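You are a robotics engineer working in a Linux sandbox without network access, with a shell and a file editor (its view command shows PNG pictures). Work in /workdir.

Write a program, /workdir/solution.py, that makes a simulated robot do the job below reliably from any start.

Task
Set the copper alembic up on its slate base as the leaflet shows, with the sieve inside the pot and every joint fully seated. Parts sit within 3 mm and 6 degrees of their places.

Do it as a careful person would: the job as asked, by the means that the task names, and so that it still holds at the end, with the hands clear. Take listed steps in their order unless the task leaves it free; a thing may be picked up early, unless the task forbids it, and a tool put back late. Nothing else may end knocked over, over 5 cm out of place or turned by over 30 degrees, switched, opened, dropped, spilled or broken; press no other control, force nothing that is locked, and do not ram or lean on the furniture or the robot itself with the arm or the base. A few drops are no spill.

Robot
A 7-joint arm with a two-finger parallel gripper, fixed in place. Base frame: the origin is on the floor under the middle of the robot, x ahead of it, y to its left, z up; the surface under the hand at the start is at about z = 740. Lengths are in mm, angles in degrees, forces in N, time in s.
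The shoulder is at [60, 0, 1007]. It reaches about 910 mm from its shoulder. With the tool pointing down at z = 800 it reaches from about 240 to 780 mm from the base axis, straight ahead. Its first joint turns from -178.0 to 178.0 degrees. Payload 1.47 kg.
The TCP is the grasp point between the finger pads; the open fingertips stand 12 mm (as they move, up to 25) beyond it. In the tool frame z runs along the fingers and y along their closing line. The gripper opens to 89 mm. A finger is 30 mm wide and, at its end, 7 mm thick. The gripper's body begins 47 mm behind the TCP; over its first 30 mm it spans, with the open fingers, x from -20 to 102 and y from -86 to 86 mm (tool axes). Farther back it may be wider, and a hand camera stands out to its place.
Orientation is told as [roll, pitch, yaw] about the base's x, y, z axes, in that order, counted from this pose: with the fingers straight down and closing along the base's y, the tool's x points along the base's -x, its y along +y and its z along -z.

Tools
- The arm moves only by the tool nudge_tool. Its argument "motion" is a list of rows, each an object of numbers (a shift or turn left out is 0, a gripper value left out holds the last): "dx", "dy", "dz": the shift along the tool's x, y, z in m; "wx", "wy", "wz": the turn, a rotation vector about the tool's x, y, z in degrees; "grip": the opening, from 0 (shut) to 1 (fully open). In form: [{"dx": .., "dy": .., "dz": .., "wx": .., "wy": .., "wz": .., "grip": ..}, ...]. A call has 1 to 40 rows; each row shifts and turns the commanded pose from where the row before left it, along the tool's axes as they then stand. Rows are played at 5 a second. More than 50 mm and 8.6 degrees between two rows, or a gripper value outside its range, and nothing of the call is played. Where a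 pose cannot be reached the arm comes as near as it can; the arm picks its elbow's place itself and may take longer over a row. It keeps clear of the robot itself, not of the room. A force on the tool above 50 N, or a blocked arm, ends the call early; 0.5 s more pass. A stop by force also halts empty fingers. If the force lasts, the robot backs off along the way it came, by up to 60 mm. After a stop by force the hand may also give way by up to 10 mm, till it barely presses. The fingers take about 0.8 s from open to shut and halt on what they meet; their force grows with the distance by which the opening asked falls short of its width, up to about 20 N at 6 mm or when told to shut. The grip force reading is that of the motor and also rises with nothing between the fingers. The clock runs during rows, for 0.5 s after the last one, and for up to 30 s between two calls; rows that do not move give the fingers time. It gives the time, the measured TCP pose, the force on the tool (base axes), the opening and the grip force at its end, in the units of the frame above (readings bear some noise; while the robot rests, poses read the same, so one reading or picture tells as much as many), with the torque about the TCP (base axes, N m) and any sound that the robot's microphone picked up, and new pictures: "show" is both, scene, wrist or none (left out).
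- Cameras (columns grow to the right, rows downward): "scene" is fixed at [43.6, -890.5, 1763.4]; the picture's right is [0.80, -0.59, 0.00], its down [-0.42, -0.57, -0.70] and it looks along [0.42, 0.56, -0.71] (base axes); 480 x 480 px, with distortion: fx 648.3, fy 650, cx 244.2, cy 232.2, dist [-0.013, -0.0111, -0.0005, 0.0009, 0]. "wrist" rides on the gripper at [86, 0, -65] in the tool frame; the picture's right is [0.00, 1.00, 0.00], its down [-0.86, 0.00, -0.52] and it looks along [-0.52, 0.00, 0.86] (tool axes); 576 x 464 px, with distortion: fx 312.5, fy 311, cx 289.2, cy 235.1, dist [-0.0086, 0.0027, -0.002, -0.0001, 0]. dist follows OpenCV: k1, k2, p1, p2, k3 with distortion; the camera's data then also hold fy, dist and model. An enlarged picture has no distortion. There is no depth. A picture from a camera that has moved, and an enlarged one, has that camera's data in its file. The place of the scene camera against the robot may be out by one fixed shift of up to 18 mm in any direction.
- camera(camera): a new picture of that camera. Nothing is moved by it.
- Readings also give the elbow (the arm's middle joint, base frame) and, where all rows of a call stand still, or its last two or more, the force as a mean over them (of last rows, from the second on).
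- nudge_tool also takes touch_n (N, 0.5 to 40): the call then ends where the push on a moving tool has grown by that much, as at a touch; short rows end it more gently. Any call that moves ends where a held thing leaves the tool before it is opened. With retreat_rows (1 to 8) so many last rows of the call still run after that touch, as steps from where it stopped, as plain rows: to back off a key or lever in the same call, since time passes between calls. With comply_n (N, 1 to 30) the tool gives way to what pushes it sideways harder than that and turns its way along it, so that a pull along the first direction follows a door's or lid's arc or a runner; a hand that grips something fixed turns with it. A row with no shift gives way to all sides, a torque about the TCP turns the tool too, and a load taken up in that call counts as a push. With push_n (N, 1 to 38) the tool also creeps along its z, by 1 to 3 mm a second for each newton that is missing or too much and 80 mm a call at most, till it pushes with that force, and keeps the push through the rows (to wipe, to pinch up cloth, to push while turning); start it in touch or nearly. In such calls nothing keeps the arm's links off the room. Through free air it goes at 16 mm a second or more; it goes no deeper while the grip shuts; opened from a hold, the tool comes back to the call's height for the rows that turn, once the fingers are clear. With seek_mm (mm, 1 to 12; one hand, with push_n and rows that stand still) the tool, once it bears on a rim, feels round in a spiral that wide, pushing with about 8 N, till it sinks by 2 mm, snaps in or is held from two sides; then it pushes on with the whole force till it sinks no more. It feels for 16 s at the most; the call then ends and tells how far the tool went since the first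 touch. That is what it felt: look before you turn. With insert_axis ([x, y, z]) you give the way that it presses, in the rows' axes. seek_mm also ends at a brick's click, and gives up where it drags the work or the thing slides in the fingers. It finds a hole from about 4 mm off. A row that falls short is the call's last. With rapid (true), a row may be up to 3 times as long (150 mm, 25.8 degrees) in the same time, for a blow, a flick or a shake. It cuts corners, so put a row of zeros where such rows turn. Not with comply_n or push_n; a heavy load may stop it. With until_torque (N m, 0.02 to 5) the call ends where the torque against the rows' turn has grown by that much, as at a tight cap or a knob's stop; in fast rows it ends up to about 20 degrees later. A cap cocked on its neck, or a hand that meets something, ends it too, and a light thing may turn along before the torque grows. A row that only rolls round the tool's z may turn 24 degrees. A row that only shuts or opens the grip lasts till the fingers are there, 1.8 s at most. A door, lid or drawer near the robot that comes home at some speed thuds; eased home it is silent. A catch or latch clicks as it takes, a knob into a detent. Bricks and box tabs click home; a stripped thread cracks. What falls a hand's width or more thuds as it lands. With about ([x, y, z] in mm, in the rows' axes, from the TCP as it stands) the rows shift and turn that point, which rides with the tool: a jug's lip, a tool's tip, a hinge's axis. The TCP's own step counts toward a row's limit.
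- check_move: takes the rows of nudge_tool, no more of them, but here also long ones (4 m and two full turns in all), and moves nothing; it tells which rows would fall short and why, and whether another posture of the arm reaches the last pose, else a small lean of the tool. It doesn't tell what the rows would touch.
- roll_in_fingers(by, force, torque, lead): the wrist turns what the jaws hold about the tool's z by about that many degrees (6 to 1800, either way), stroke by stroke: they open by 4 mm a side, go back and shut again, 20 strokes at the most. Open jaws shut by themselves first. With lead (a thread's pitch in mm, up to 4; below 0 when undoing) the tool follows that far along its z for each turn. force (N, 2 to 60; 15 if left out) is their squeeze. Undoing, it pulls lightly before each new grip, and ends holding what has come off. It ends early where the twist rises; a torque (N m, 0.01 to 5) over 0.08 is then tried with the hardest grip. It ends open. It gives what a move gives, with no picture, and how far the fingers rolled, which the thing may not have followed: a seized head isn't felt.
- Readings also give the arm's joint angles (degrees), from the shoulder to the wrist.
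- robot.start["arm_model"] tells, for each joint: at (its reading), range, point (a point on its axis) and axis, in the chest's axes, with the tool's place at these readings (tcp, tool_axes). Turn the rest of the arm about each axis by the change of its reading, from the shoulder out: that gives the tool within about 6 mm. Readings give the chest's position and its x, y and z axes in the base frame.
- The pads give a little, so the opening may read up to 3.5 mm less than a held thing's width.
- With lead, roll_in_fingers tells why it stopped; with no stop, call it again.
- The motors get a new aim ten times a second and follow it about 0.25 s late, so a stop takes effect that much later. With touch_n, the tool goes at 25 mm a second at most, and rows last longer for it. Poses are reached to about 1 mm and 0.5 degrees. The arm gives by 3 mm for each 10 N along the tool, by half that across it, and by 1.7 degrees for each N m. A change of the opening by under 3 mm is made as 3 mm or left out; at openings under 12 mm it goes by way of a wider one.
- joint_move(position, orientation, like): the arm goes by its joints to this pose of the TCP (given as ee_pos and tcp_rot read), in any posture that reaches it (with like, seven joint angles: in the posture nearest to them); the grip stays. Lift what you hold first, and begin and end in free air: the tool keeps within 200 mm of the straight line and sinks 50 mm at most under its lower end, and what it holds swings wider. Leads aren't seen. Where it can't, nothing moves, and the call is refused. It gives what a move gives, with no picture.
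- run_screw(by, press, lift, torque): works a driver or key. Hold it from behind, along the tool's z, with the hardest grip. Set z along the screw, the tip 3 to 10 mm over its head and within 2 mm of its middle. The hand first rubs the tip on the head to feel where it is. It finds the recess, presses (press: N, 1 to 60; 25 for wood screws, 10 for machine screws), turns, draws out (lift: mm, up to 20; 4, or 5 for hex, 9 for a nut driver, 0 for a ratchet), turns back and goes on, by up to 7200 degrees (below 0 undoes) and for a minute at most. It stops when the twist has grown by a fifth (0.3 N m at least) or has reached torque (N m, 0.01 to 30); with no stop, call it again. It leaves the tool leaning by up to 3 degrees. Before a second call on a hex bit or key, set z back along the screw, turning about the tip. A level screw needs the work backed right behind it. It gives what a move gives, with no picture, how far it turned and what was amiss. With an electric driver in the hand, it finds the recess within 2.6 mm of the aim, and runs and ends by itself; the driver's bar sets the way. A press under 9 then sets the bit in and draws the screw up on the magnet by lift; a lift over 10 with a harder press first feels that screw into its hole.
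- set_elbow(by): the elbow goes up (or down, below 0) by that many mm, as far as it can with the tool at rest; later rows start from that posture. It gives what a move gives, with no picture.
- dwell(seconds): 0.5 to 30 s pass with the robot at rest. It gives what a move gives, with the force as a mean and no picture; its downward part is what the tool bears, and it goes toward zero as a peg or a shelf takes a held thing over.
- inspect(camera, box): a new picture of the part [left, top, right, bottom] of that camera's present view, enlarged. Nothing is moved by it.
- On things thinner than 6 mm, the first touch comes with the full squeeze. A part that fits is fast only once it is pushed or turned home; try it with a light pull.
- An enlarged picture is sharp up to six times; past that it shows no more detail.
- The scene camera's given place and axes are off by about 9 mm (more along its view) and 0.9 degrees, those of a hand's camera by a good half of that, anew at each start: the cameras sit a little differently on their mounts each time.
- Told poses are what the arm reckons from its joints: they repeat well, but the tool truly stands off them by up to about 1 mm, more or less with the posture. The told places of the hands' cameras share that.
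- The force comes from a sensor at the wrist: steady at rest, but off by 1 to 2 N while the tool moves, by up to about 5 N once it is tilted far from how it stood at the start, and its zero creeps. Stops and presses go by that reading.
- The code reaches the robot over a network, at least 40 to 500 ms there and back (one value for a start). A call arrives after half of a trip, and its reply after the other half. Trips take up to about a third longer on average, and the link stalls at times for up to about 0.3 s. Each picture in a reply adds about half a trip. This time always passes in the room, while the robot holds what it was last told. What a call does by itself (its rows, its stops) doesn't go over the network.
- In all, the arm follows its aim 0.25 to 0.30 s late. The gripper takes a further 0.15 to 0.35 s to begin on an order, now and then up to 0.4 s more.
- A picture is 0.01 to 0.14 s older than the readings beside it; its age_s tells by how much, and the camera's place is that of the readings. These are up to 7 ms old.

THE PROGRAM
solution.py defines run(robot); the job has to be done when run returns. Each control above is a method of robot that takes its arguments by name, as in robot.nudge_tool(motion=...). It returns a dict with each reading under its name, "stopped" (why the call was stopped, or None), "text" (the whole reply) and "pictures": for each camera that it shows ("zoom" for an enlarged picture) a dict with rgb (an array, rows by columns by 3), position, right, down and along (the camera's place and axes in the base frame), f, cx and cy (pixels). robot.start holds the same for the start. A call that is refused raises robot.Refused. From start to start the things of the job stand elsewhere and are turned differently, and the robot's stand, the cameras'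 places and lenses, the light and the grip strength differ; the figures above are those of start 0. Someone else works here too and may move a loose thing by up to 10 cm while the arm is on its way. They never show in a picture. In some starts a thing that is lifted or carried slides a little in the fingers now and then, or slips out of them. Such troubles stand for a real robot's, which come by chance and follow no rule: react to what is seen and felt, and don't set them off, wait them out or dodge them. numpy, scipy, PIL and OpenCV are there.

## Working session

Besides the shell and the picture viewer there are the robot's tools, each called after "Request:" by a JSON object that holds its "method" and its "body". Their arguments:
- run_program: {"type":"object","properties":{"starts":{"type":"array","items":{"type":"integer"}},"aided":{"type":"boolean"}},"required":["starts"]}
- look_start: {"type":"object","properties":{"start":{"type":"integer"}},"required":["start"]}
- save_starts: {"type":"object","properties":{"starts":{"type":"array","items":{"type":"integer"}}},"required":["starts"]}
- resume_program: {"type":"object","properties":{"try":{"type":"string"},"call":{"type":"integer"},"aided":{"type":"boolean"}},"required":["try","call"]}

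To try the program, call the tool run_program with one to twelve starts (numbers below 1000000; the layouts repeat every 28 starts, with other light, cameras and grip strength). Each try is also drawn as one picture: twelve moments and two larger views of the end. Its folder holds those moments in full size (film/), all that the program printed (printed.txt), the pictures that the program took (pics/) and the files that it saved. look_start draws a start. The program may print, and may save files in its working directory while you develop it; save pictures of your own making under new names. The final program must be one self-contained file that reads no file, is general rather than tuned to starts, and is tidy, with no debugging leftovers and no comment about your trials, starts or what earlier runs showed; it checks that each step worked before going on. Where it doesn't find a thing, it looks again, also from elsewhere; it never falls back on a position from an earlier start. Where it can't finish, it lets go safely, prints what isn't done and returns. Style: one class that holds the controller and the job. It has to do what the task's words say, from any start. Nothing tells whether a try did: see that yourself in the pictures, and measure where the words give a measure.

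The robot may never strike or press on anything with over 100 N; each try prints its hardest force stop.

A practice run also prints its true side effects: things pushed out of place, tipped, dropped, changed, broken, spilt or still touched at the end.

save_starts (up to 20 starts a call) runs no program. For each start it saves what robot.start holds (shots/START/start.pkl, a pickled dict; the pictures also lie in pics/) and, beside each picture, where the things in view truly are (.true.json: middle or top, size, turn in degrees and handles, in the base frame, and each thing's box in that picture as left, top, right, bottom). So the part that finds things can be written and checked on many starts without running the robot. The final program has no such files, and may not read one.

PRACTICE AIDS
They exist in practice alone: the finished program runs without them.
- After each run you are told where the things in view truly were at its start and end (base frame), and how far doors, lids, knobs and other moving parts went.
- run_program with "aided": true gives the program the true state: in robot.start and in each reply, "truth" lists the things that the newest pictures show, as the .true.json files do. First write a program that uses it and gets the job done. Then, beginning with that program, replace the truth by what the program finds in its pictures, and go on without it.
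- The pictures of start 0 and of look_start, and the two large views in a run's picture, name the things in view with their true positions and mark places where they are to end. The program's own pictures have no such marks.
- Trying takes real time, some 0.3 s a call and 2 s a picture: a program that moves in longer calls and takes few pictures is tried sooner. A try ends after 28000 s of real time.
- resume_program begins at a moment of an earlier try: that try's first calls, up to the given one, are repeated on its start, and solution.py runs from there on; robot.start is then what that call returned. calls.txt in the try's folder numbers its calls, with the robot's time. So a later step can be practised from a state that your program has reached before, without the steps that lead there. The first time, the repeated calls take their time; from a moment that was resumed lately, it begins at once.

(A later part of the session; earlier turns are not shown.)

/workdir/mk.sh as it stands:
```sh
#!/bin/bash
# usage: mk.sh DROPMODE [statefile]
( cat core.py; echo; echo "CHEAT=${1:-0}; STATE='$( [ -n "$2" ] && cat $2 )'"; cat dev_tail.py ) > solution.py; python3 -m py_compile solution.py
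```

```bash
cd /workdir && sed -n 1230,1625p core.py
```

```text
        for name in self.missing(self.last_seen):
            if name not in self.places:
                x, y, _ = mapped(inv(self.places["slate"]), self.last_seen[name])
                views = self.look_over(np.array([(70, -50), (70, 40), (-70, 40), (-70, -50)]) + (x, y), 310)
                self.review(views)
                self.search(self.missing(PARTS), views, self.places["slate"], (x - 240, x + 240, y - 240, y + 240))
        if self.missing(PARTS):
            self.survey()

    # ------------------------------------------------------------ planning

    def home(self, name):
        """The poses in which a part is home: on its bearers as seen, with the joints' play used to stay plumb."""
        part = PARTS[name]
        pose = self.places["slate"] @ frame(part.seat)
        mouths = [mapped(self.places[below], mouth(below, name)) for below in part.on if below in self.done]
        if len(mouths) == 2:
            pose[:3, :3] = spin(bearing(mouths[1] - mouths[0]))[:3, :3]
        if mouths:
            offset = np.mean(mouths, axis=0)[:2] - pose[:2, 3]
            pose[:2, 3] += offset - unit(offset) * min(0.6 * norm(offset), PLAY)
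        poses = [pose] if name == "neck" else [pose @ spin(yaw) for yaw in range(0, 360, 15)]
        return Record(poses=poses, on=part.on, below=bearers(name), depth=part.depth, joint=part.joint, exact=True)

    def clear_spot(self, name):
        """A spot on the table with room round it, within easy reach."""
        front = -40 if name == "neck" else -120
        spots = mapped(self.places["slate"], lattice((-360, 240, front, front + 100, 0, 0), 20))
        room = cKDTree(self.obstacles(but=[name])[:, :2]).query(spots[:, :2])[0]
        return spots[np.argmax(np.minimum(room, 130) - 0.2 * np.abs(norm(spots[:, :2], axis=1) - 500))]

    def berths(self, name):
        """The ways in which a part can wait where it is easy to take, the best first; the last is as it lies."""
        part = PARTS[name]
        rolls, compass = [spin(yaw) for yaw in range(0, 360, 15)], [spin(yaw) for yaw in range(0, 360, 90)]
        if name == "thermometer" and "rest" in self.places:
            yield Record(poses=[self.places["rest"] @ IN_REST[name] @ roll for roll in rolls], on=["rest"],
                         below=["rest"], depth=20, joint=10, exact=False)
        if name == "neck":  # in the rest, or hung in it by one end and swung round; else flat, its front side up
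            for swing, joint in ((0, 30), (-130, 10)) if "rest" in self.places else ():
                seat = self.places["rest"] @ IN_REST[name] @ frame((HEAT, 0, 0), (0, 0, swing)) @ frame((-HEAT, 0, 0))
                yield Record(poses=[seat], on=[], below=[], depth=20, joint=joint, exact=True)
            ways = [[set_on_table(name, roll @ tilt(0, -90)) for roll in rolls]]
        else:
            poses = [pose for pose in attitudes(name) if lean(pose) < 140]
            poses[1:1] = [set_on_table(name, tilt(slant)) for slant in getattr(part, "tipped", ())]
            ways = [[turn @ pose @ roll for turn in compass[:1 if lean(pose) < 1 or name == "coil" else 4]
                     for roll in rolls] for pose in poses]
        present = self.places[name] if name in self.places else self.tool @ self.in_hand
        ways.append([set_on_table(name, roll @ frame(turn=turn_of(present))) for roll in rolls])
        spot = frame(self.clear_spot(name)) @ spin(bearing(-self.places["slate"][:3, 1]))
        for poses in ways:
            yield Record(poses=[spot @ pose for pose in poses], on=[], below=[], depth=10, joint=10, exact=False)

    def holds(self, name, pitch, exact):
        """Sets of grips with this pitch that suit how a part stands or lies; if exact, those to fit it by."""
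        pose, part, yaws = self.places[name], PARTS[name], np.arange(0, 360, 15)
        if name == "neck" and lean(pose) < 10:
            return [[hold(*part.grips[0], yaw, pitch) for yaw in (0, 180)]]
        if lean(pose) > 160 and name != "neck":
            return [[foot_hold(part, yaw, pitch) for yaw in yaws]]
        if name == "neck":
            line, stretch = neck_line(), slice(30, 71, 8) if exact else slice(14, 87, 8)
            tube = line[stretch], np.gradient(line, axis=0)[stretch], 10
            collars = [(HEAT, 0, 47), (COOL, 0, 5)], [UP, UP], 17
            sets = [neck_holds(pose, pitch, *spots) for spots in (tube, collars)[:2 - exact] if abs(pitch) < 50]
        else:
            if lean(pose) > 20:
                yaws = bearing(pose[2, :3]) + np.array([0, -18, 18, -36, 36, 180, 162, 198, 144, 216])
            grips = part.grips[:1 if exact or min(lean(pose), abs(pitch)) < 55 else None]
            sets = [[hold(*grip, yaw, pitch) for yaw in yaws] for grip in grips]
        for grip in itertools.chain(*sets):
            shallower = np.clip(0.3 - self.finger_room(pose @ grip.tool, grip.width), 0, min(8, 0.7 * grip.width))
            grip.tool = inv(pose) @ raised(pose @ grip.tool, shallower)
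        return sets

    def finger_room(self, tool, width):
        """How much lower the fingertips may go before they are too near the floor."""
        tips = mapped(tool, fingertips(width))
        return (tips[:, 2] - self.floor(tips)).min() - min(4, width / 6)

    def way_out(self, name):
        """The shifts by which a part is lifted: straight up, but first away from any loose thing it would brush."""
        if self.near_seat(name, self.places[name]):
            return [UP * (LIFT + PARTS[name].depth)]
        skin, climb = skin_of(name, self.places[name]), np.linspace(0, LIFT, 10)[:, None] * UP
        loose, everything = cKDTree(self.obstacles(but=[name, *LARGE])), cKDTree(self.obstacles(but=[name]))

        def gap(things, shifts):
            return min(things.query(skin + shifts[:, None], distance_upper_bound=10)[0].min(), 10)

        def merit(shift):
            path = np.linspace(0.2, 1, 5)[:, None] * shift
            return gap(everything, path) + gap(everything, shift + climb) - 0.2 * norm(shift)

        if gap(loose, climb) > 7 or self.floor(skin).max() > self.table:
            return [UP * LIFT]
        aside = max(np.vstack([circle(far, 2, 16) for far in (8, 16)]), key=merit)
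        return [aside, aside + UP * LIFT]

    def plan_taking(self, name, grips, target, shifts):
        """Poses above, at and after the best of the grips, or None."""
        pose = self.places[name]
        beneath = bearers(name) if self.near_seat(name, pose) else []
        options = []
        for grip in grips:
            grasp = pose @ grip.tool
            if lean(grasp) > 118 and self.finger_room(grasp, grip.width) > 0:
                back = 55 + max(skin_of(name, pose)[:, 2].max() - grasp[2, 3], 0)
                poses = [grasp @ frame((0, 0, -back)), grasp] + [frame(shift) @ grasp for shift in shifts]
                cost = 0.3 * (180 - lean(grasp)) + 30 * abs(grasp[2, 1]) + 0.2 * abs(grip.tool[0, 3]) * (name == "neck")
                if len(target.poses) == 1:
                    poses.append(target.poses[0] @ grip.tool)
                    cost += 25 * (grip.tool[0, 0] > 0) + 20 * (1 - abs(grip.tool[1, 1]))
                options.append((cost, poses, grip))
        if not options:
            return None
        spot = np.mean([poses[1][:3, 3] for _, poses, _ in options], axis=0)
        return self.choose(options, grips[0].width + self.gape, self.obstacles([name], beneath, spot))

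    def plan_setting(self, name, target, in_hand, width):
        """Poses above, at and after the target, or None."""
        goals = [seat @ inv(in_hand) for seat in target.poses]
        upmost = max(map(lean, goals))
        options = [(0.3 * (upmost - lean(goal)),
                    [raised(goal, target.depth + HOVER), goal, drawn_off(goal, target.poses[index])], index)
                   for index, goal in enumerate(goals) if self.finger_room(goal, width) > 0]
        spot = np.mean(goals, axis=0)[:3, 3]
        return self.choose(options, width + self.gape, self.obstacles([name], target.below, spot))

    def plan(self, name, target):
        """The way to take a part that also lets it be set on the target, or None."""
        slant = lean(self.places[name]) * (name != "neck")
        slant = 180 - slant if slant > 160 else slant
        best, shifts = None, self.way_out(name)
        for pitch in sorted(PITCHES, key=lambda pitch: abs(abs(pitch) - slant)):
            extra = 10 * (pitch > 70) + 25 * (abs(pitch) > 110)
            if best and best.cost < extra + 0.3 * abs(abs(pitch) - slant):
                continue
            for grips in self.holds(name, pitch, target.exact):
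                taking = self.plan_taking(name, grips, target, shifts)
                setting = taking and self.plan_setting(name, target, inv(taking.tag.tool), taking.tag.width)
                if setting:
                    taking.cost += extra + setting.cost
                    best = taking if best is None or taking.cost < best.cost else best
        return best

    def hemmed_in(self):
        """The loose parts that will be hard to take when their turn comes, the towers being in the way."""
        now, names = dict(self.places), []
        for name in itertools.chain(*STEPS):
            if name in self.places and name not in self.done and name != "neck":
                plan = self.plan(name, self.home(name))
                if plan is None or plan.room < TIGHT:
                    names.append((name, plan.room if plan else 0))
            self.places[name] = self.home(name).poses[0]
        self.places = now
        return names

    # ------------------------------------------------------------ handling

    def take(self, name, plan):
        """Grips a part and lifts it. False if it isn't in the hand afterwards."""
        grip = plan.tag
        self.grip(grip.width + self.gape)
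        top = middle_of(name, self.places[name]) * (1, 1, 0) + UP * skin_of(name, self.places[name])[:, 2].max()
        if not self.look_closely(name, top, plan.poses[1]) or not self.sharpen(name):
            return False
        grasp = self.places[name] @ grip.tool
        above = grasp @ inv(plan.poses[1]) @ plan.poses[0]
        if not self.travel(above, plan.angles[0]) or not self.is_at(name, self.places[name]):
            return False
        if self.slide(grasp, pace=3, touch_n=5):
            self.settle(grasp)
            if self.is_at(name, self.places[name]):
                self.grip(0)
                if abs(self.opening - grip.width + 1) < 4:
                    return self.lift(name, grip, self.way_out(name))
                self.grip(grip.width + self.gape)
        self.slide(above, pace=8)
        return False

    def is_at(self, name, pose):
        """Whether a picture shows the part at this pose."""
        middle, view = middle_of(name, pose), self.snap(skin_of(name, pose))
        seen, support = self.fit(name, pose, [view], (2, 2, 1, 1, 1, 1), frame(middle))
        return support > 0.25 and norm(middle_of(name, seen) - middle) < 4

    def lift(self, name, grip, shifts):
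        """Notes how the part sits between the pads, which have centred and squared it, and lifts it."""
        pose = inv(self.tool) @ self.places.pop(name)
        pose = frame(turn=np.degrees(np.cross((pose @ grip.tool)[:3, 1], (0, 1, 0)))) @ pose
        pose[1, 3] -= (pose @ grip.tool)[1, 3]
        self.held, self.held_width, self.in_hand, self.seen_in_hand = name, grip.width, pose, pose
        view = self.snap(skin_of(name, self.tool @ pose))
        self.seen_in_hand = self.fit_in_hand(view, (1, 0.5, 1, 0.4, 1, 0.4))[0]
        for goal in [frame(shift) @ self.aim for shift in shifts]:
            self.slide(goal, pace=6)
        return self.held is not None

    def fit_in_hand(self, view, slack):
        """How the part is seen to sit in the hand; slack is told about the pads, with z as near down as may be."""
        down = np.degrees(np.arctan2(-self.tool[2, 0], -self.tool[2, 2]))
        pads = self.tool @ frame((0, 0, fingertip(self.held_width) - 8), (0, down, 0))
        pose, support = self.fit(self.held, self.tool @ self.seen_in_hand, [view], slack, pads, 2.5 * max(slack[:3]))
        return inv(self.tool) @ pose, support

    def follow_slide(self):
        """Takes into account how far the part has slid in the fingers, if it clearly has; mostly it slides down."""
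        name, seen = self.held, self.seen_in_hand
        view = self.snap(skin_of(name, self.tool @ seen), 12)
        best = self.support(name, self.tool @ seen, [view])
        slides = [((0, 0, down, 0, 0, 0), 0.05) for down in (1.5, 4, 9)]
        slides += [((far, 0, far, 0, 1.5 * far, 0), 0.12) for far in (2, 8)]
        slides += [((4, 0.5, 4, 8, 8, 8), 0.12)] * (name == "neck")
        for slack, gain in slides:
            pose, support = self.fit_in_hand(view, slack)
            shift = middle_of(name, self.tool @ pose) - middle_of(name, self.tool @ self.seen_in_hand)
            merit = support - 0.05 * norm(shift[:2]) * (name != "neck")
            if merit > best + gain:
                seen, best = pose, merit
        self.in_hand, self.seen_in_hand = seen @ inv(self.seen_in_hand) @ self.in_hand, seen

    def lower(self, goal, beyond):
        """Lowers the tool by touch till it sinks no more or is so far beyond the goal; gives how far above it is."""
        force = 5
        while force < 12 and self.held:
            height = self.tool[2, 3]
            untouched = self.slide(raised(self.aim, goal[2, 3] - beyond - self.aim[2, 3]), pace=1.2, touch_n=force)
            if untouched or self.tool[2, 3] < goal[2, 3] + 1:
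                break
            force += 4 * (height - self.tool[2, 3] < 0.7)
        return self.tool[2, 3] - goal[2, 3]

    def sight_bearers(self, name, target, tool):
        """Measures what a part is to be set on, part in hand. False if that isn't where it was."""
        for below in target.on:
            spot = mapped(self.places[below], mouth(below, name))
            if self.look_closely(below, spot, tool) and self.held and not self.sharpen(below, spot, 2):
                return False
        return self.held is not None

    def insert(self, seat, target, angles):
        """Lowers the part in the hand onto the seat. True if it is felt to be home, else it is drawn out again."""
        if not self.travel(raised(seat @ inv(self.in_hand), target.depth + HOVER), angles) or not self.held:
            return False
        self.follow_slide()
        goal = seat @ inv(self.in_hand)
        if self.slide(raised(goal, target.depth + 5), pace=3, touch_n=5):
            self.settle(raised(goal, target.depth + 5))
            if -5 < self.lower(goal, 6 if target.on else 3) < target.joint / 2 and self.held:
                return True
        self.slide(raised(self.aim, goal[2, 3] + target.depth + HOVER + 5 - self.aim[2, 3]), pace=4)
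        return False

    def put(self, name, where):
        """Sets the part in the hand on its seat and lets go once it is felt to be home."""
        for offset in ((0, 0), (0, 0), (1.7, 0), (-1.7, 0), (0, 1.7), (0, -1.7)):
            if not self.held:
                break
            self.follow_slide()
            target = where()
            plan = self.plan_setting(name, target, self.in_hand, self.held_width)
            if plan is None or not (any(offset) or self.sight_bearers(name, target, plan.poses[1])):
                break
            seat = frame((*offset, 0)) @ where().poses[plan.tag]
            if self.insert(seat, target, plan.angles[0]):
                return self.let_go(name, seat)
        return False

    def let_go(self, name, seat):
        """Opens the fingers, draws the hand off and sees that the part stays on its seat."""
        self.places[name], self.held = seat, None
        self.grip(self.held_width + self.gape)
        self.slide(drawn_off(self.aim, seat), pace=8)
        self.grip(FULL_OPENING)
        if self.sharpen(name, slack=2) and norm((self.places[name] - seat)[:3, 3]) < 3:
            return True
        self.places[name] = seat
        return lean(seat) < 20 and self.is_home(name)

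    def set_down(self):
        """Gets rid of the part in the hand: on a berth, or else by touch on a clear spot of the table."""
        name = self.held
        for target in self.berths(name):
            self.put(name, lambda: target)
        if self.held:
            spot = frame(self.clear_spot(name) + 120 * UP)
            relative = frame(-middle_of(name, self.tool @ self.in_hand)) @ self.tool
            self.go_to_best([(0.1 * abs(yaw), spot @ spin(yaw) @ relative) for yaw in range(-180, 180, 30)])
            self.slide(raised(self.aim, self.table - self.aim[2, 3]), pace=4, touch_n=4)
            self.last_seen[name], self.held = self.tool[:3, 3], None
            self.grip(self.held_width + GAPE)

    def set_aside(self, name, room=0):
        """Moves a part to where it is easy to take, if there is more room for that than given."""
        for target in self.berths(name):
            plan = self.plan(name, target)
            if plan and plan.room > room + 3 * (room > 0):
                moved = self.take(name, plan) and self.put(name, lambda: target)
                if not moved or name == "neck":  # the neck sinks into another pose when it is let go
                    self.recover(name)
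                return True
        return False

    def make_room(self, name):
        """Moves a loose part that stands close to this one out of the way."""
        def distance(other):
            return norm(middle_of(other, self.places[other]) - middle_of(name, self.places[name]))

        others = [other for other in self.places if other in PARTS and other not in (name, "neck", *self.done)]
        return any(self.set_aside(other) for other in sorted(others, key=distance) if distance(other) < 130)

    def recover(self, name):
        """After a mishap with a part: frees the hand and finds out anew how things stand."""
        if self.held:
            self.set_down()
        self.slide(raised(self.aim, np.clip(self.table + 330 - self.aim[2, 3], 0, 80)), pace=6, touch_n=8)
        self.grip(FULL_OPENING)
        if name in self.places:
            self.forget(name)
        self.check_towers()
        self.look_again()

    # ------------------------------------------------------------ the steps

    def due(self):
        """The parts that the first unfinished step of the leaflet still lacks."""
        lacking = [[name for name in step if name not in self.done] for step in STEPS]
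        return next(filter(None, lacking), [])

    def way_of(self, name):
        """A spot on a loose part's way to the slate."""
        return 0.7 * middle_of(name, self.places[name]) + 0.3 * self.places["slate"][:3, 3]

    def install(self, name, elsewhere):
        """Does the next thing that brings a part nearer to being home; if told so, it first moves it elsewhere."""
        if name not in self.places or self.review(self.look_down(self.way_of(name), 430)):
            self.look_again()
        if name not in self.places:
            return
        plan = self.plan(name, self.home(name))
        room = plan.room if plan and not elsewhere else 0
        if room < TIGHT and not (plan and name == "neck") and self.set_aside(name, room):
            return
        if plan is None:
            if not self.make_room(name):
                self.recover(name)
        elif self.take(name, plan) and self.put(name, lambda: self.home(name)):
            self.done.append(name)
        else:
            self.recover(name)

    def difficulty(self, name):
        plan = name in self.places and self.plan(name, self.home(name))
        return plan.cost if plan else np.inf

    def prepare(self):
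        """Finds everything. False if there is no slate."""
        if not self.find_slate():
            return False
        self.survey()
        return True

    def assemble(self):
        """Goes through the steps; before each part it moves what would be hemmed in later."""
        tries, moves = collections.Counter(), collections.Counter()
        while self.due() and min(tries[name] for name in self.due()) < TRIES:
            self.unrest, self.gape = 0.0, GAPE
            for name, room in self.hemmed_in():
                if name in self.places and moves[name] < 3:
                    moves[name] += self.set_aside(name, room)
            name = min((name for name in self.due() if tries[name] < TRIES), key=self.difficulty, default=None)
            if name:
                self.unrest = 8.0 * max(tries[name] - 1, 0)
                self.gape = NARROW_GAPE if tries[name] % 3 == 2 else GAPE
                tries[name] += 1
                self.install(name, elsewhere=tries[name] == TRIES // 2)
            if not self.due():
                self.check_towers()

    def build(self):
        try:
            if self.prepare():
                self.assemble()
        except self.robot.Refused as refusal:
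            print(f"The robot refused a move: {refusal}")
            if self.held:
                self.set_down()
            self.slide(raised(self.tool, 80), pace=6, touch_n=8)
        missing = [name for name in PARTS if name not in self.done]
        print("Not set up: " + ", ".join(missing) if missing else "The alembic is set up.")


def run(robot):
    AlembicBuilder(robot).build()
```

```bash
cd /workdir && cat mkstate.py && ls runs | tail -30 && grep -n -E "DROP|set_aside neck|found neck|install neck" runs/028_start88/dbg.txt | head -60; echo; grep -n -E "DROP|set_aside neck|found neck|install neck" runs/028_start91/dbg.txt | head -60
```

```text
"""mkstate.py run:call ... -> tmp/state.txt ; state from the first picture at or after the call"""
import sys,base64,zlib
from rl import *
out=[]
for a in sys.argv[1:]:
    d,call=a.split(':'); call=int(call); r=Run('runs/'+d); b=r.b; D=pickle.load(open(r.d+'/log.pkl','rb'))
    l=[l for l in r.L if l['call']>=call][0]
    if 'clutter' in D: b.table_colour,b.clutter=D['table_colour'],D['clutter']
    else:
        V=r.survey(); b.table_colour=commonest_colour(V[:4]); b.places=[q for q in r.L if q['stack'] and q['stack'][0][0] in('install','set_aside')][0]['places']; b.find_clutter(V)
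    start={k:v for k,v in D['start'].items() if k not in('pictures','truth')}; w=dict(D['start']['pictures']['wrist']); w['rgb']=w['rgb']*0; start['pictures']={'wrist':w}
    line=[x for x in open(r.d+'/calls.txt') if x.split()[0]==str(call)][0]
    out.append(dict(call=call,time=float(line.split()[1]),start=start,skew=D['skew'],places=l['places'],done=l['done'],table=b.table,table_colour=b.table_colour,clutter=b.clutter)); print(a,line.strip(),l['done'][-1:],l['held'],[n for n in MODELS if n not in l['places']])
open('tmp/state.txt','w').write(base64.b64encode(zlib.compress(pickle.dumps(out))).decode())
026_start107
026_start108
026_start109
026_start110
026_start111
027_start28
027_start29
027_start30
027_start31
027_start32
027_start33
027_start34
027_start35
027_start36
027_start37
027_start38
027_start39
028_start84
028_start85
028_start86
028_start87
028_start88
028_start89
028_start90
028_start91
028_start92
028_start93
028_start94
028_start95
029_start91
27:   found neck e1 lean0/0 at [565.2, -339.2, 802.9] 
120:DROP bucket side 19 z 882 view 65
205:DROP coil side 28 z 871 view 107
315:> install neck call 630 t 1414
324:DROP neck side 47 z 936 view 165
336:       found neck e2 lean98/97 at [608.4, -99.5, 749.1] 
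338:< install neck None w88.8
341:> install neck call 691 t 1572
343:  > set_aside neck call 694 t 1599
376:         found neck e1 lean97/97 at [429.3, 201.2, 749.1] 
378:  < set_aside neck True w88.8
379:< install neck None w88.8
382:> install neck call 770 t 1787
384:  > set_aside neck call 773 t 1797
400:  < set_aside neck True w88.8
401:< install neck None w88.8
404:> install neck call 801 t 1848
406:  > set_aside neck call 804 t 1858
444:         found neck e1 lean6/6 at [561.3, -342.6, 810.3] 
446:  < set_aside neck True w88.8
447:< install neck None w88.8
450:> install neck call 888 t 2086
467:< install neck None w88.8
477:DROP thermometer side 8 z 870 view 238

28:   found neck e1 lean0/0 at [604.1, 265.1, 802.9] 
198:DROP column side 36 z 841 view 101
257:> install neck call 513 t 1040
265:DROP neck side 38 z 902 view 134
280:       found neck e1 lean81/80 at [542.9, 297.6, 772.5] 
282:< install neck None w88.9
285:> install neck call 573 t 1191
287:  > set_aside neck call 576 t 1212
352:         found neck e1 lean97/97 at [192.9, 546.3, 748.9] 
354:  < set_aside neck True w88.9
355:< install neck None w88.9
358:> install neck call 695 t 1515
360:  > set_aside neck call 698 t 1523
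408:  < set_aside neck True w88.5
409:< install neck None w88.5
412:> install neck call 830 t 1804
435:< install neck None w88.5
438:> install neck call 923 t 2103
459:< install neck None w88.5
462:> install neck call 1008 t 2316
477:< install neck None w88.5
480:> install neck call 1076 t 2498
504:< install neck None w88.5
507:> install neck call 1164 t 2747
525:< install neck None w88.5
528:> install neck call 1241 t 2965
541:< install neck None w88.5
544:> install neck call 1307 t 3137
562:< install neck None w88.5
```

```bash
cd /workdir && sed -n 336,446p runs/028_start88/dbg.txt | cut -c1-170; python3 mkstate.py 028_start88:691 028_start91:573
```

```text
       found neck e2 lean98/97 at [608.4, -99.5, 749.1] 
    < look_again  None w88.8
< install neck None w88.8
> hemmed_in  call 691 t 1572
< hemmed_in  [] w88.8
> install neck call 691 t 1572
  < plan neck None w88.8
  > set_aside neck call 694 t 1599
    < plan neck None w88.8
    < plan neck None w88.8
    < plan neck w17 lean4 set102 r21 c25 q[-3.0, 38.0, -0.0, 97.0, -1.0, 50.0, -10.0] w88.8
    > take neck call 694 t 1599
         fit neck [176] u0.61 d [-0.1, -0.3, 0.0] [0.0, 0.0, -0.1] err [-0.7, 1.2, 0.1] tilt 97.6/97
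         fit neck [177] u0.67 d [-0.3, -0.1, -0.5] [-0.2, 0.5, 0.1] err [-1.0, 1.1, -0.4] tilt 97.1/97
         fit neck [178] u0.65 d [-0.3, -0.2, -0.4] [-0.0, 0.8, -0.0] err [-1.0, 1.0, -0.3] tilt 96.8/97
        grip bias [0.1, -0.4, 0.7] [0.2, -0.7, -0.0] w16.8 True
    < take neck True w16.8
    > put neck call 708 t 1639
        slid [0.0, 0.0, 0.0] [-0.0, -0.0, -0.0] view 180 true [-0.4, 0.2, -0.1] err [-0.4, 0.3, 0.0] tilt 97.7/97
   joint_move 713 like [18.0, 22.6, 0.2, 102.2, 2.4, 91.9, -136.1] got [16.3, 22.6, 2.2, 102.3, 1.8, 91.7, -135.6]
          slid [-0.7, 1.0, 0.6] [-0.9, -0.0, -1.0] view 181 true [-0.1, 0.6, 0.4] err [1.0, -0.5, -0.8] tilt 128.1/127
          gap -5.7 drift [-0.2, 0.5] call 720
      < insert  False w16.8
        slid [0.7, 0.5, -2.8] [-1.1, -1.3, 0.1] view 182 true [0.3, 0.6, -1.9] err [1.3, 0.1, -0.5] tilt 126.5/125
          slid [0.0, 0.0, 0.0] [-0.0, 0.0, 0.0] view 183 true [0.5, -0.1, -1.8] err [1.7, 0.6, -0.8] tilt 127.8/127
          gap -4.5 drift [-0.4, 0.9] call 728
           fit neck [184] u0.02 d [0.5, 0.5, 0.0] [-0.0, -0.0, -0.4] err [41.8, -28.9, 45.4] tilt 127.8/97
        < sharpen neck False w88.8
      < let_go neck False w88.8
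    < put neck False w88.8
    > recover neck call 734 t 1689
      > check_towers  call 737 t 1696
   joint_move 740 like [-11.1, -3.9, -0.1, 101.1, 5.0, 83.6, 81.0] got [-8.4, -3.8, -2.6, 101.0, 4.7, 83.7, 81.4]
           home dome [185, 186] u0.63 d [-0.5, 0.5, -0.0] err [-0.1, 1.0, 0.3] tilt 0.0/0
           home coil [187, 188] u0.55 d [0.1, 1.8, -0.0] err [-0.3, 0.9, -0.0] tilt 0.0/0
      < check_towers  None w88.8
      > look_again  call 751 t 1742
        > settle_doubt  call 763 t 1763
   joint_move 765 like [21.2, -4.7, -0.2, 130.8, 6.1, 54.5, 81.8] got [19.2, -4.7, 2.0, 130.9, 6.0, 54.4, 82.2]
          doubt neck -> m0.56 c0.86 lean97 err [0.3, 1.2, 0.1] tilt 97.1/97
         found neck e1 lean97/97 at [429.3, 201.2, 749.1] 
      < look_again  None w88.8
  < set_aside neck True w88.8
< install neck None w88.8
> hemmed_in  call 770 t 1787
< hemmed_in  [] w88.8
> install neck call 770 t 1787
  < plan neck None w88.8
  > set_aside neck call 773 t 1797
    < plan neck None w88.8
    < plan neck w10 lean1 set97 r32 c3 q[25.0, 15.0, 0.0, 137.0, 1.0, 27.0, -15.0] w88.8
    > take neck call 773 t 1797
         fit neck [196] u0.66 d [0.2, 0.0, 0.0] [0.0, 0.0, 0.1] err [0.5, 1.2, 0.1] tilt 97.1/97
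         fit neck [197] u0.65 d [-0.4, -0.4, -1.2] [-0.3, 0.6, 0.2] err [0.1, 0.9, -1.1] tilt 97.4/97
         fit neck [198] u0.67 d [-0.7, -1.0, -1.4] [-0.1, 0.7, 0.6] err [-0.2, 0.2, -1.3] tilt 97.5/97
        grip bias [-1.8, 0.6, 1.0] [-0.0, -0.7, -0.8] w12.0 True
    < take neck True w12.0
    > put neck call 788 t 1826
        slid [0.0, -0.0, -0.0] [-0.0, -0.0, 0.0] view 200 true [0.8, -0.1, 0.7] err [0.5, 1.0, 0.9] tilt 97.2/97
          slid [0.0, -0.0, -0.0] [-0.0, -0.0, -0.0] view 201 true [0.7, -0.1, 0.2] err [0.5, 1.1, 0.3] tilt 90.0/89
            touch: False off goal [-0.1, 0.0, 2.2] F [0.0, 1.0, 0.3] call 795
          gap -3.8 drift [-0.1, 0.0] call 795
           fit neck [202] u0.47 d [-1.1, -0.3, 0.0] [0.0, 0.0, -0.3] err [0.2, 0.4, -0.5] tilt 90.0/97
    < put neck True w88.8
  < set_aside neck True w88.8
< install neck None w88.8
> hemmed_in  call 801 t 1848
< hemmed_in  [] w88.8
> install neck call 801 t 1848
  < plan neck None w88.8
  > set_aside neck call 804 t 1858
    < plan neck w10 lean48 set61 r8 c182 q[47.0, 55.0, -40.0, 86.0, 23.0, 99.0, 161.0] w88.8
    > take neck call 804 t 1858
   joint_move 808 like [-7.1, 53.6, 38.7, 77.1, -20.7, 107.3, -163.0] got [-7.0, 53.6, 38.5, 77.0, -20.5, 107.3, -163.2]
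         fit neck [204] u0.62 d [1.1, 0.2, 0.0] [-0.0, -0.0, 1.4] err [1.2, 0.6, -0.5] tilt 90.0/97
         fit neck [205] u0.60 d [0.0, -0.1, -0.2] [0.3, 0.3, -0.1] err [1.2, 0.5, -0.7] tilt 90.4/97
         fit neck [206] u0.47 d [0.1, -0.2, -0.4] [0.5, 0.3, 0.0] err [1.4, 0.4, -0.9] tilt 90.5/97
        grip bias [-0.6, 0.9, -1.3] [-0.4, -0.0, 0.2] w9.9 True
    < take neck True w9.9
    > put neck call 823 t 1909
        slid [-2.7, -0.9, 2.0] [-2.4, 4.3, -0.3] view 208 true [-0.9, -1.3, 0.3] err [-1.0, 1.8, -2.9] tilt 94.2/97
   NOTE refused joint_move 827 it found no way there; nothing moved now [134.9, -22.7, -173.8, 122.1, 175.4, 29.7, -57.5] like [-39.4, 37.4, -0.3, 132.2, -3.7, -54.6, 123
          < swing  False w9.9
          slid [0.0, 0.0, -0.0] [0.0, 0.0, -0.0] view 209 true [-1.3, -0.3, -0.0] err [2.9, 0.2, -1.0] tilt 0.2/4
            touch: False off goal [-0.7, -1.3, 19.3] F [-2.4, 2.3, -1.4] call 834
            touch: False off goal [0.8, -2.7, 10.1] F [-1.9, -1.2, -2.0] call 835
            touch: False off goal [0.1, -0.2, 9.7] F [-2.1, -0.5, -1.3] call 836
            touch: False off goal [0.0, 0.0, 9.5] F [-1.7, 0.3, -1.2] call 837
          gap 3.5 drift [0.2, -4.2] call 837
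           fit neck [210] u0.28 d [1.9, -4.1, -0.0] [0.0, 0.0, 2.9] err [5.9, 0.1, -7.1] tilt 0.0/6
        < sharpen neck False w88.8
   joint_move 846 like [-40.2, 29.5, 0.7, 76.2, 4.8, 75.1, 80.1] got [-40.5, 29.5, 1.1, 76.1, 4.6, 75.3, 80.2]
   joint_move 850 like [-27.4, 27.1, -0.7, 80.0, -4.9, 73.2, -85.6] got [-27.6, 27.1, -0.5, 80.0, -4.9, 73.2, -85.6]
           home neck [211, 212] u0.32 d [1.8, 1.9, -3.1] err [5.7, 6.0, -10.2] tilt 2.7/6
        < is_home neck False w88.8
      < let_go neck False w88.8
    < put neck False w88.8
    > recover neck call 852 t 1988
      > check_towers  call 855 t 1996
           home dome [213, 214] u0.56 d [-0.2, 0.5, -0.0] err [0.3, 1.1, 0.3] tilt 0.0/0
           home coil [215, 216] u0.51 d [0.1, 1.8, -0.0] err [-0.2, 0.9, -0.0] tilt 0.0/0
      < check_towers  None w88.8
      > look_again  call 867 t 2035
   joint_move 869 like [-52.5, 33.0, 3.5, 75.1, 22.7, 81.8, -114.6] got [-52.7, 33.1, 3.7, 74.8, 22.8, 82.1, -114.6]
        > settle_doubt  call 880 t 2062
   joint_move 882 like [-39.7, 35.8, 0.7, 64.7, 3.9, 82.2, 56.6] got [-38.9, 35.7, -0.7, 64.9, 4.8, 82.2, 56.3]
   joint_move 886 like [-27.8, 26.6, -0.7, 79.6, -4.9, 74.1, -85.7] got [-27.9, 26.6, -0.7, 79.6, -5.0, 74.3, -85.9]
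          doubt neck -> m0.56 c0.76 lean6 err [0.3, 0.4, 0.3] tilt 6.3/6
         found neck e1 lean6/6 at [561.3, -342.6, 810.3] 
      < look_again  None w88.8
  < set_aside neck True w88.8
028_start88:691 691 1572.5 s inspect ['dome'] None ['neck']
028_start91:573 573 1190.9 s inspect ['dome'] None ['neck']
```

```bash
cd /workdir && ./mk.sh 0 tmp/state.txt
```

```text
(no output)
```

Request:
{"method": "resume_program", "body": {"try": "028_start88", "call": 691, "aided": true}}

```text
start 88: the program ran to its end; ended at 2865 s after 543 calls; force stops 0; side effects: none; picture: runs/030_start88/film.png
truly, at the start (base frame, mm): spirit burner middle [656.0, 286.0, 758.0], turned -147.0 degrees; glass receiver middle [370.0, -242.0, 760.0], turned -74.0 degrees; black stove middle [633.0, -97.0, 766.0], turned 147.0 degrees; brass stand middle [491.0, 273.0, 773.0], turned -117.0 degrees; copper pot middle [501.0, 126.0, 774.0], turned -85.0 degrees; plant sieve middle [390.0, -85.0, 756.0], turned 101.0 degrees; copper column middle [380.0, 143.0, 763.0], turned -4.0 degrees; onion dome middle [385.0, 61.0, 769.0], turned 174.0 degrees; cooling bucket middle [389.0, -364.0, 776.0], turned -141.0 degrees; cooling coil middle [650.0, -316.0, 763.0], turned 9.0 degrees; swan neck middle [565.0, -340.0, 803.0], turned -90.0 degrees; dial thermometer middle [395.0, -179.0, 757.0], turned 43.0 degrees; pink capped bottle middle [434.0, 374.0, 777.0], turned -90.0 degrees; blue capped bottle middle [370.0, 374.0, 777.0], turned -90.0 degrees; coffee bean jar middle [515.0, 400.0, 760.0], turned -90.0 degrees; black capped bottle middle [434.0, 437.0, 777.0], turned -90.0 degrees
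truly, at the end (base frame, mm): spirit burner middle [510.0, -25.0, 772.0], turned -176.0 degrees; glass receiver middle [510.0, -155.0, 774.0], turned -59.0 degrees; black stove middle [510.0, -25.0, 780.0], turned 162.0 degrees; brass stand middle [510.0, -155.0, 787.0], turned -177.0 degrees; copper pot middle [510.0, -24.0, 833.0], turned -100.0 degrees; copper column middle [510.0, -25.0, 880.0], turned -33.0 degrees; onion dome middle [511.0, -25.0, 922.0], turned 160.0 degrees; cooling bucket middle [510.0, -154.0, 849.0], turned -107.0 degrees; cooling coil middle [510.0, -154.0, 853.0], turned -61.0 degrees; swan neck middle [510.0, -89.0, 941.0], turned -91.0 degrees; dial thermometer middle [511.0, -24.0, 982.0], turned 74.0 degrees; slate alembic base middle [510.0, -90.0, 751.0], turned -90.0 degrees; alembic leaflet middle [827.0, -153.0, 873.0], turned -91.0 degrees
The alembic is set up.
```

```bash
cd /workdir && cut -c1-170 runs/030_start88/dbg.txt | head -220
```

```text
> hemmed_in  call 691 t 1572
< hemmed_in  [] w88.8
> install neck call 691 t 1572
  > look_again  call 691 t 1572
    > survey  call 691 t 1572
   joint_move 693 like [20.8, 26.2, 3.1, 67.4, 24.4, 89.6, -97.2] got [20.3, 26.1, 3.9, 67.5, 24.1, 89.4, -97.1]
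   joint_move 700 like [-27.1, 19.2, 2.2, 76.8, 24.3, 91.1, -106.0] got [-27.0, 19.4, 1.9, 76.6, 24.6, 91.4, -106.3]
   joint_move 718 like [9.8, -2.7, -0.3, 123.1, 25.7, 71.2, -121.4] got [6.7, -2.6, 2.6, 123.0, 26.0, 71.4, -121.7]
   joint_move 734 like [-31.6, 35.6, 3.7, 71.0, 22.6, 82.7, -113.1] got [-31.7, 35.7, 4.0, 70.8, 22.2, 82.8, -112.9]
       found neck e2 lean99/97 at [608.7, -99.2, 749.2] 
    < survey  None w88.8
  < look_again  None w88.8
  < plan neck None w88.8
  > set_aside neck call 739 t 1651
    < plan neck None w88.8
    < plan neck None w88.8
    < plan neck None w88.8
    < plan neck w17 lean3 set102 r23 c20 q[-3.0, 37.0, -0.0, 98.0, -1.0, 48.0, -10.0] w88.8
    > take neck call 739 t 1651
         fit neck [14] u0.53 d [-0.4, -0.7, 0.0] [0.0, -0.0, -0.2] err [-0.7, 1.0, 0.2] tilt 98.6/97
         fit neck [15] u0.67 d [-0.4, 0.3, -0.6] [0.1, 1.2, -0.0] err [-1.2, 1.3, -0.4] tilt 97.4/97
         fit neck [16] u0.64 d [-0.2, 0.1, -0.4] [0.1, 1.5, -0.1] err [-0.9, 1.1, -0.3] tilt 97.2/97
        grip bias [0.1, -0.7, 1.3] [0.5, -1.2, 0.0] w16.8 True
    < take neck True w16.8
    > put neck call 753 t 1708
        slid [-0.0, -0.0, -0.0] [0.0, 0.0, -0.0] view 18 true [0.4, -0.1, -0.5] err [-1.0, -0.3, -0.1] tilt 98.7/97
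          slid [-0.0, -0.0, 0.0] [-0.0, -0.0, -0.0] view 19 true [0.0, 0.5, 0.2] err [-0.8, -0.1, 0.6] tilt 98.6/97
            touch: False off goal [0.7, 0.5, 2.2] F [0.3, 0.8, -0.1] call 762
          gap -0.8 drift [0.7, 0.5] call 762
           fit neck [20] u0.64 d [1.0, 1.8, 0.0] [-0.0, -0.0, 0.1] err [-0.8, 1.4, 0.6] tilt 98.6/97
    < put neck True w88.3
    > recover neck call 768 t 1739
      > check_towers  call 771 t 1745
           home dome [21, 22] u0.61 d [-0.2, 0.5, -0.0] err [0.2, 1.0, 0.3] tilt 0.0/0
   joint_move 779 like [-26.5, 1.2, 0.0, 106.6, 5.2, 73.1, 78.9] got [-4.7, 1.6, -22.1, 106.2, 5.8, 73.6, 78.2]
           home coil [23, 24] u0.52 d [0.0, 1.5, -0.0] err [-0.3, 0.7, -0.0] tilt 0.0/0
      < check_towers  None w88.3
      > look_again  call 784 t 1787
   joint_move 792 like [24.8, -24.5, -3.3, 151.7, 14.0, 28.6, -29.3] got [24.8, -24.5, -3.3, 151.7, 13.9, 28.8, -29.1]
   joint_move 796 like [17.9, -30.2, -4.9, 151.6, 27.7, 51.1, -82.7] got [18.3, -30.3, -5.3, 151.5, 27.3, 51.1, -82.5]
        > settle_doubt  call 798 t 1813
   joint_move 800 like [14.8, -0.0, 0.0, 125.4, 6.1, 55.2, 81.5] got [-1.7, -0.1, 16.5, 125.4, 6.4, 55.3, 81.4]
   joint_move 804 like [30.2, 0.4, -0.0, 124.9, -6.0, 55.8, -76.3] got [6.9, 0.3, 23.1, 125.1, -5.8, 55.6, -76.2]
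          doubt neck -> m0.41 c0.88 lean98 err [-1.0, 0.9, 0.4] tilt 97.7/97
         found neck e1 lean98/97 at [471.0, 171.9, 749.4] 
      < look_again  None w88.3
  < set_aside neck True w88.3
< install neck None w88.3
> hemmed_in  call 806 t 1838
< hemmed_in  [] w88.3
> install neck call 806 t 1838
  < plan neck None w88.3
  > set_aside neck call 809 t 1847
    < plan neck None w88.3
    < plan neck None w88.3
    < plan neck w10 lean0 set98 r32 c1 q[22.0, 12.0, -0.0, 140.0, -1.0, 27.0, -90.0] w88.3
    > take neck call 809 t 1847
         fit neck [32] u0.55 d [-0.0, -0.4, 0.0] [-0.0, 0.0, -0.1] err [-1.1, 0.5, 0.4] tilt 97.7/97
         fit neck [33] u0.59 d [0.1, 0.0, -0.4] [-0.1, 0.0, 0.3] err [-0.9, 0.5, -0.0] tilt 97.7/97
         fit neck [34] u0.60 d [0.2, -0.4, -0.5] [-0.3, -0.3, 0.2] err [-0.8, 0.1, -0.1] tilt 97.8/97
        grip bias [1.2, -1.2, 1.6] [0.1, -1.1, -0.9] w12.0 True
    < take neck True w12.0
    > put neck call 824 t 1877
        slid [0.0, 0.0, 0.6] [0.0, 0.0, 0.0] view 36 true [0.1, -0.3, 0.8] err [0.7, -0.3, 0.8] tilt 98.0/97
          slid [0.0, -0.0, -1.1] [-0.0, -0.0, -0.0] view 37 true [-0.2, 0.2, 0.5] err [0.4, -0.2, 1.5] tilt 90.1/89
          gap -1.8 drift [0.5, 0.3] call 830
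           fit neck [38] u0.41 d [-0.8, 0.4, 0.0] [0.0, -0.0, 1.8] err [0.4, 0.1, -0.5] tilt 90.0/97
    < put neck True w88.3
    > recover neck call 836 t 1898
      > check_towers  call 839 t 1904
           home dome [39, 40] u0.61 d [-0.6, 0.6, -0.0] err [-0.2, 1.1, 0.3] tilt 0.0/0
           home coil [41, 42] u0.51 d [0.0, 1.6, -0.0] err [-0.3, 0.8, -0.0] tilt 0.0/0
      < check_towers  None w88.3
      > look_again  call 852 t 1948
   joint_move 857 like [7.0, -35.0, -3.1, 159.3, 10.1, 31.0, -23.4] got [7.1, -35.0, -3.3, 159.3, 10.1, 31.2, -23.7]
        > settle_doubt  call 865 t 1972
   joint_move 869 like [-21.1, 10.6, 0.3, 106.3, 5.5, 63.9, 79.4] got [-20.4, 10.5, -0.4, 106.3, 5.6, 63.9, 79.2]
          doubt neck -> m0.00 c0.73 lean67 err [84.8, -295.3, 35.5] tilt 66.7/97
        > survey  call 874 t 2000
   joint_move 876 like [13.8, 6.8, 0.8, 93.1, 24.9, 87.7, -108.0] got [13.1, 6.8, 1.6, 93.2, 25.0, 87.7, -108.2]
   joint_move 883 like [-39.2, 21.4, 2.2, 72.7, 22.4, 97.8, -116.3] got [-39.3, 21.6, 2.5, 72.3, 22.1, 98.1, -116.3]
   joint_move 890 like [-71.9, 11.6, 1.8, 107.3, 28.7, 64.3, -103.5] got [-69.8, 11.6, -0.5, 107.2, 29.1, 64.6, -103.8]
   joint_move 897 like [-37.3, -17.9, -1.7, 137.7, 22.9, 74.6, -127.8] got [-36.7, -17.7, -2.2, 137.6, 22.7, 74.6, -127.6]
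   joint_move 904 like [22.9, 0.3, 0.1, 119.3, 23.9, 74.3, -126.4] got [-3.0, 0.3, 26.0, 119.4, 23.9, 74.3, -126.2]
   joint_move 908 like [12.8, 46.5, 3.7, 52.0, 18.7, 96.4, -124.6] got [13.3, 46.7, 2.6, 51.6, 19.2, 96.8, -125.0]
   joint_move 918 like [-42.1, 39.8, 3.6, 63.5, 20.2, 90.0, -121.4] got [-42.2, 39.9, 3.7, 63.2, 20.0, 90.2, -121.3]
          > settle_doubt  call 923 t 2099
            doubt neck -> m0.33 c0.86 lean98 err [-0.2, 0.6, 0.4] tilt 97.8/97
           found neck e1 lean98/97 at [468.8, 171.6, 749.4] 
        < survey  None w88.3
      < look_again  None w88.3
  < set_aside neck True w88.3
< install neck None w88.3
> hemmed_in  call 931 t 2138
< hemmed_in  [] w88.3
> install neck call 931 t 2138
  < plan neck None w88.3
  > set_aside neck call 934 t 2152
    < plan neck None w88.3
    < plan neck None w88.3
    < plan neck w10 lean1 set98 r32 c6 q[21.0, 12.0, -0.0, 141.0, -3.0, 27.0, -89.0] w88.3
    > take neck call 934 t 2152
         fit neck [66] u0.64 d [0.0, -0.6, 0.0] [0.0, 0.0, -0.0] err [-0.2, 0.0, 0.4] tilt 97.8/97
         fit neck [67] u0.58 d [0.1, -0.0, -0.7] [-0.0, 0.0, 0.3] err [-0.1, -0.0, -0.3] tilt 97.7/97
         fit neck [68] u0.52 d [-0.2, -0.2, -0.8] [-0.4, -0.1, 0.2] err [-0.4, -0.2, -0.4] tilt 97.7/97
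        grip bias [0.1, -0.9, 1.3] [0.1, -0.7, -0.1] w12.0 True
    < take neck True w12.0
    > put neck call 948 t 2181
        slid [0.0, 0.0, 0.0] [0.0, 0.0, -0.0] view 70 true [0.9, 0.2, 0.3] err [0.9, 0.0, 0.8] tilt 97.8/97
          slid [0.0, 0.0, 0.0] [0.0, 0.0, -0.0] view 71 true [0.5, 0.9, 0.2] err [0.4, 0.1, 0.7] tilt 90.1/89
          gap -2.1 drift [0.8, 0.3] call 955
           fit neck [72] u0.49 d [-0.7, 1.1, 0.0] [-0.0, -0.0, -0.2] err [-0.5, 0.7, -0.5] tilt 90.0/97
    < put neck True w88.8
    > recover neck call 961 t 2203
      > check_towers  call 964 t 2209
           home dome [73, 74] u0.61 d [-0.3, 0.6, -0.0] err [0.1, 1.1, 0.3] tilt 0.0/0
   joint_move 972 like [-26.5, 1.2, 0.0, 106.6, 5.2, 73.1, 78.9] got [-7.3, 1.4, -19.4, 106.3, 5.5, 73.5, 78.5]
           home coil [75, 76] u0.50 d [0.1, 1.7, -0.0] err [-0.3, 0.9, -0.0] tilt 0.0/0
      < check_towers  None w88.8
      > look_again  call 977 t 2252
   joint_move 982 like [-3.4, -6.4, -1.0, 129.0, 30.6, 58.6, -100.9] got [0.8, -6.4, -5.1, 129.0, 29.9, 58.4, -100.3]
        > settle_doubt  call 990 t 2276
          doubt neck -> m0.39 c0.87 lean97 err [-0.8, 0.9, -0.1] tilt 97.1/97
         found neck e1 lean97/97 at [469.2, 171.9, 748.9] 
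      < look_again  None w88.8
  < set_aside neck True w88.8
< install neck None w88.8
> hemmed_in  call 997 t 2304
< hemmed_in  [] w88.8
> install neck call 997 t 2304
  < plan neck None w88.8
  > set_aside neck call 1000 t 2315
    < plan neck None w88.8
    < plan neck None w88.8
    < plan neck w10 lean12 set101 r31 c11 q[30.0, 18.0, -1.0, 130.0, -10.0, 42.0, -31.0] w88.8
    > take neck call 1000 t 2315
         fit neck [84] u0.61 d [-0.1, -0.2, 0.0] [-0.0, -0.0, -0.1] err [-0.9, 0.6, -0.1] tilt 97.1/97
         fit neck [85] u0.65 d [0.1, -0.3, -0.5] [-0.2, 0.2, 0.1] err [-0.8, 0.3, -0.6] tilt 96.9/97
         fit neck [86] u0.66 d [-0.1, -0.7, -0.4] [-0.3, -0.1, 0.1] err [-1.0, -0.1, -0.5] tilt 97.2/97
        grip bias [-1.0, -1.0, 0.8] [0.1, -0.3, 0.3] w9.9 True
    < take neck True w9.9
    > put neck call 1017 t 2350
        slid [0.1, -0.7, 0.7] [0.4, -0.0, 0.4] view 88 true [-0.3, -0.3, 0.2] err [0.4, 1.2, -0.7] tilt 96.8/97
          slid [-0.3, 0.0, -1.4] [-0.0, 0.0, 0.0] view 89 true [0.8, 0.1, 0.4] err [0.4, 0.0, 1.3] tilt 89.7/90
          gap -1.6 drift [0.7, 1.4] call 1024
           fit neck [90] u0.41 d [0.2, 3.8, 0.0] [-0.0, -0.0, 0.4] err [-0.6, 1.4, -0.5] tilt 90.0/97
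      < let_go neck False w88.3
    < put neck False w88.3
    > recover neck call 1030 t 2377
      > check_towers  call 1033 t 2383
   joint_move 1038 like [-8.3, -5.0, -0.2, 101.8, 10.0, 84.4, -96.9] got [-5.9, -5.1, -2.6, 101.8, 9.8, 84.3, -96.6]
           home dome [91, 92] u0.64 d [-0.3, 0.4, -0.0] err [0.1, 0.9, 0.3] tilt 0.0/0
           home coil [93, 94] u0.48 d [-0.0, 1.7, -0.0] err [-0.4, 0.9, -0.0] tilt 0.0/0
      < check_towers  None w88.3
      > look_again  call 1046 t 2422
   joint_move 1058 like [30.6, -29.3, -4.9, 154.0, 20.9, 35.2, -49.2] got [30.4, -29.4, -4.8, 154.2, 20.8, 34.9, -49.2]
        > settle_doubt  call 1060 t 2445
   joint_move 1062 like [27.9, -0.9, 0.0, 125.6, -11.8, 57.1, 103.9] got [4.7, -1.2, 23.1, 125.9, -11.3, 56.7, 103.7]
   joint_move 1066 like [31.1, -0.7, 0.0, 126.1, -6.0, 55.6, -76.0] got [9.1, -0.7, 21.9, 126.1, -5.6, 55.6, -76.6]
          doubt neck -> m0.44 c0.85 lean97 err [0.2, 1.7, -0.0] tilt 97.0/97
         found neck e2 lean97/97 at [471.2, 174.7, 749.0] 
      < look_again  None w88.3
  < set_aside neck True w88.3
< install neck None w88.3
> hemmed_in  call 1068 t 2471
< hemmed_in  [] w88.3
> install neck call 1068 t 2471
   joint_move 1070 like [27.8, -22.4, 3.0, 125.1, -24.9, 70.0, 77.8] got [25.9, -22.7, 4.5, 125.4, -24.1, 69.5, 77.2]
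  < plan neck None w88.3
  > set_aside neck call 1072 t 2486
    < plan neck w10 lean49 set70 r4 c202 q[48.0, 33.0, -8.0, 116.0, -51.0, 60.0, 143.0] w88.3
    > take neck call 1072 t 2486
   joint_move 1076 like [50.3, 21.6, -4.0, 112.9, -45.7, 74.1, 135.7] got [49.8, 21.7, -3.5, 112.8, -45.8, 74.2, 135.6]
         fit neck [102] u0.67 d [-0.6, 0.1, 0.0] [-0.0, -0.0, -0.1] err [-0.4, 1.8, -0.0] tilt 97.0/97
         fit neck [103] u0.73 d [0.4, -0.3, -0.2] [-0.0, 0.1, -0.0] err [-0.0, 1.5, -0.2] tilt 97.0/97
         fit neck [104] u0.64 d [0.1, -0.2, -0.3] [0.1, 0.2, 0.0] err [-0.3, 1.6, -0.3] tilt 97.0/97
        grip bias [-0.1, -0.5, 0.6] [0.2, -0.2, -0.1] w9.9 True
    < take neck True w9.9
    > put neck call 1087 t 2515
        slid [-1.7, -0.5, 1.9] [1.6, 0.8, 1.6] view 106 true [-1.0, 0.0, 0.6] err [0.4, 1.4, -1.3] tilt 95.7/97
          slid [-4.0, -0.0, 3.5] [0.0, 7.0, -0.0] view 107 true [-0.2, 0.0, 1.2] err [6.6, 1.1, 2.6] tilt 4.1/1
            touch: False off goal [1.0, -0.5, 16.4] F [-2.8, 2.4, -1.4] call 1098
            touch: False off goal [-0.4, 0.4, 16.3] F [-2.8, 2.4, -0.6] call 1099
            touch: False off goal [0.9, 0.0, 16.1] F [-3.0, 2.3, -0.9] call 1100
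          gap 13.1 drift [1.5, -0.1] call 1100
           fit neck [108] u0.26 d [0.8, -3.0, -0.0] [0.0, 0.0, 0.9] err [8.8, 2.1, -6.1] tilt 0.0/5
        < sharpen neck False w88.3
   joint_move 1112 like [-27.4, 27.1, -0.7, 80.0, -4.9, 73.2, -85.6] got [-27.7, 27.2, -0.3, 79.8, -5.1, 73.4, -85.7]
           home neck [109, 110] u0.68 d [-7.3, -4.2, 7.5] err [0.6, 1.0, 1.4] tilt 4.9/5
        < is_home neck False w88.3
      < let_go neck False w88.3
    < put neck False w88.3
    > recover neck call 1114 t 2578
      > check_towers  call 1117 t 2586
           home dome [111, 112] u0.59 d [-0.3, 0.5, -0.0] err [0.1, 1.0, 0.3] tilt 0.0/0
           home coil [113, 114] u0.47 d [-0.0, 1.6, -0.0] err [-0.4, 0.8, -0.0] tilt 0.0/0
      < check_towers  None w88.3
      > look_again  call 1130 t 2627
   joint_move 1132 like [-37.4, 4.7, -0.9, 122.1, -18.7, 30.2, 36.1] got [-32.4, 4.7, -6.0, 122.2, -18.1, 30.0, 35.6]
        > settle_doubt  call 1143 t 2653
   joint_move 1148 like [-28.0, 26.0, -0.7, 80.4, -4.9, 73.8, -85.7] got [-28.1, 25.8, -0.7, 80.6, -4.7, 73.7, -85.9]
          doubt neck -> m0.48 c0.69 lean5 err [0.5, 0.9, 1.2] tilt 4.8/5
         found neck e1 lean5/5 at [557.5, -343.1, 810.2] 
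      < look_again  None w88.3
  < set_aside neck True w88.3
< install neck None w88.3
> hemmed_in  call 1150 t 2672
< hemmed_in  [] w88.3
> install neck call 1150 t 2672
  < plan neck w10 lean5 set0 r64 c23 q[-36.0, 36.0, 1.0, 85.0, 3.0, 63.0, -134.0] w88.3
  > take neck call 1153 t 2688
       fit neck [122] u0.60 d [-0.1, 0.3, -0.0] [0.0, 0.0, -0.1] err [0.4, 1.2, 1.2] tilt 4.8/5
       fit neck [123] u0.58 d [0.1, -0.7, -0.8] [0.2, -0.1, 0.0] err [0.5, 0.5, 0.4] tilt 5.0/5
       fit neck [124] u0.65 d [0.2, -0.9, -0.5] [-0.2, -0.1, 0.1] err [0.6, 0.3, 0.7] tilt 4.6/5
      grip bias [-1.3, 0.2, 0.2] [0.0, -0.4, -0.3] w9.9 True
  < take neck True w9.9
  > put neck call 1167 t 2718
      slid [0.0, 0.0, -0.0] [0.0, 0.0, -0.0] view 126 true [0.2, 0.1, -0.8] err [0.4, 1.0, 0.4] tilt 4.8/5
         fit dome [127] u0.70 d [-0.6, 0.1, 0.0] [0.0, 0.0, -0.0] err [-0.1, 0.6, 0.3] tilt 0.0/0
         fit coil [128] u0.52 d [-0.1, 1.3, 0.0] [0.0, 0.0, 0.0] err [-0.4, 0.4, 0.0] tilt 0.0/0
```

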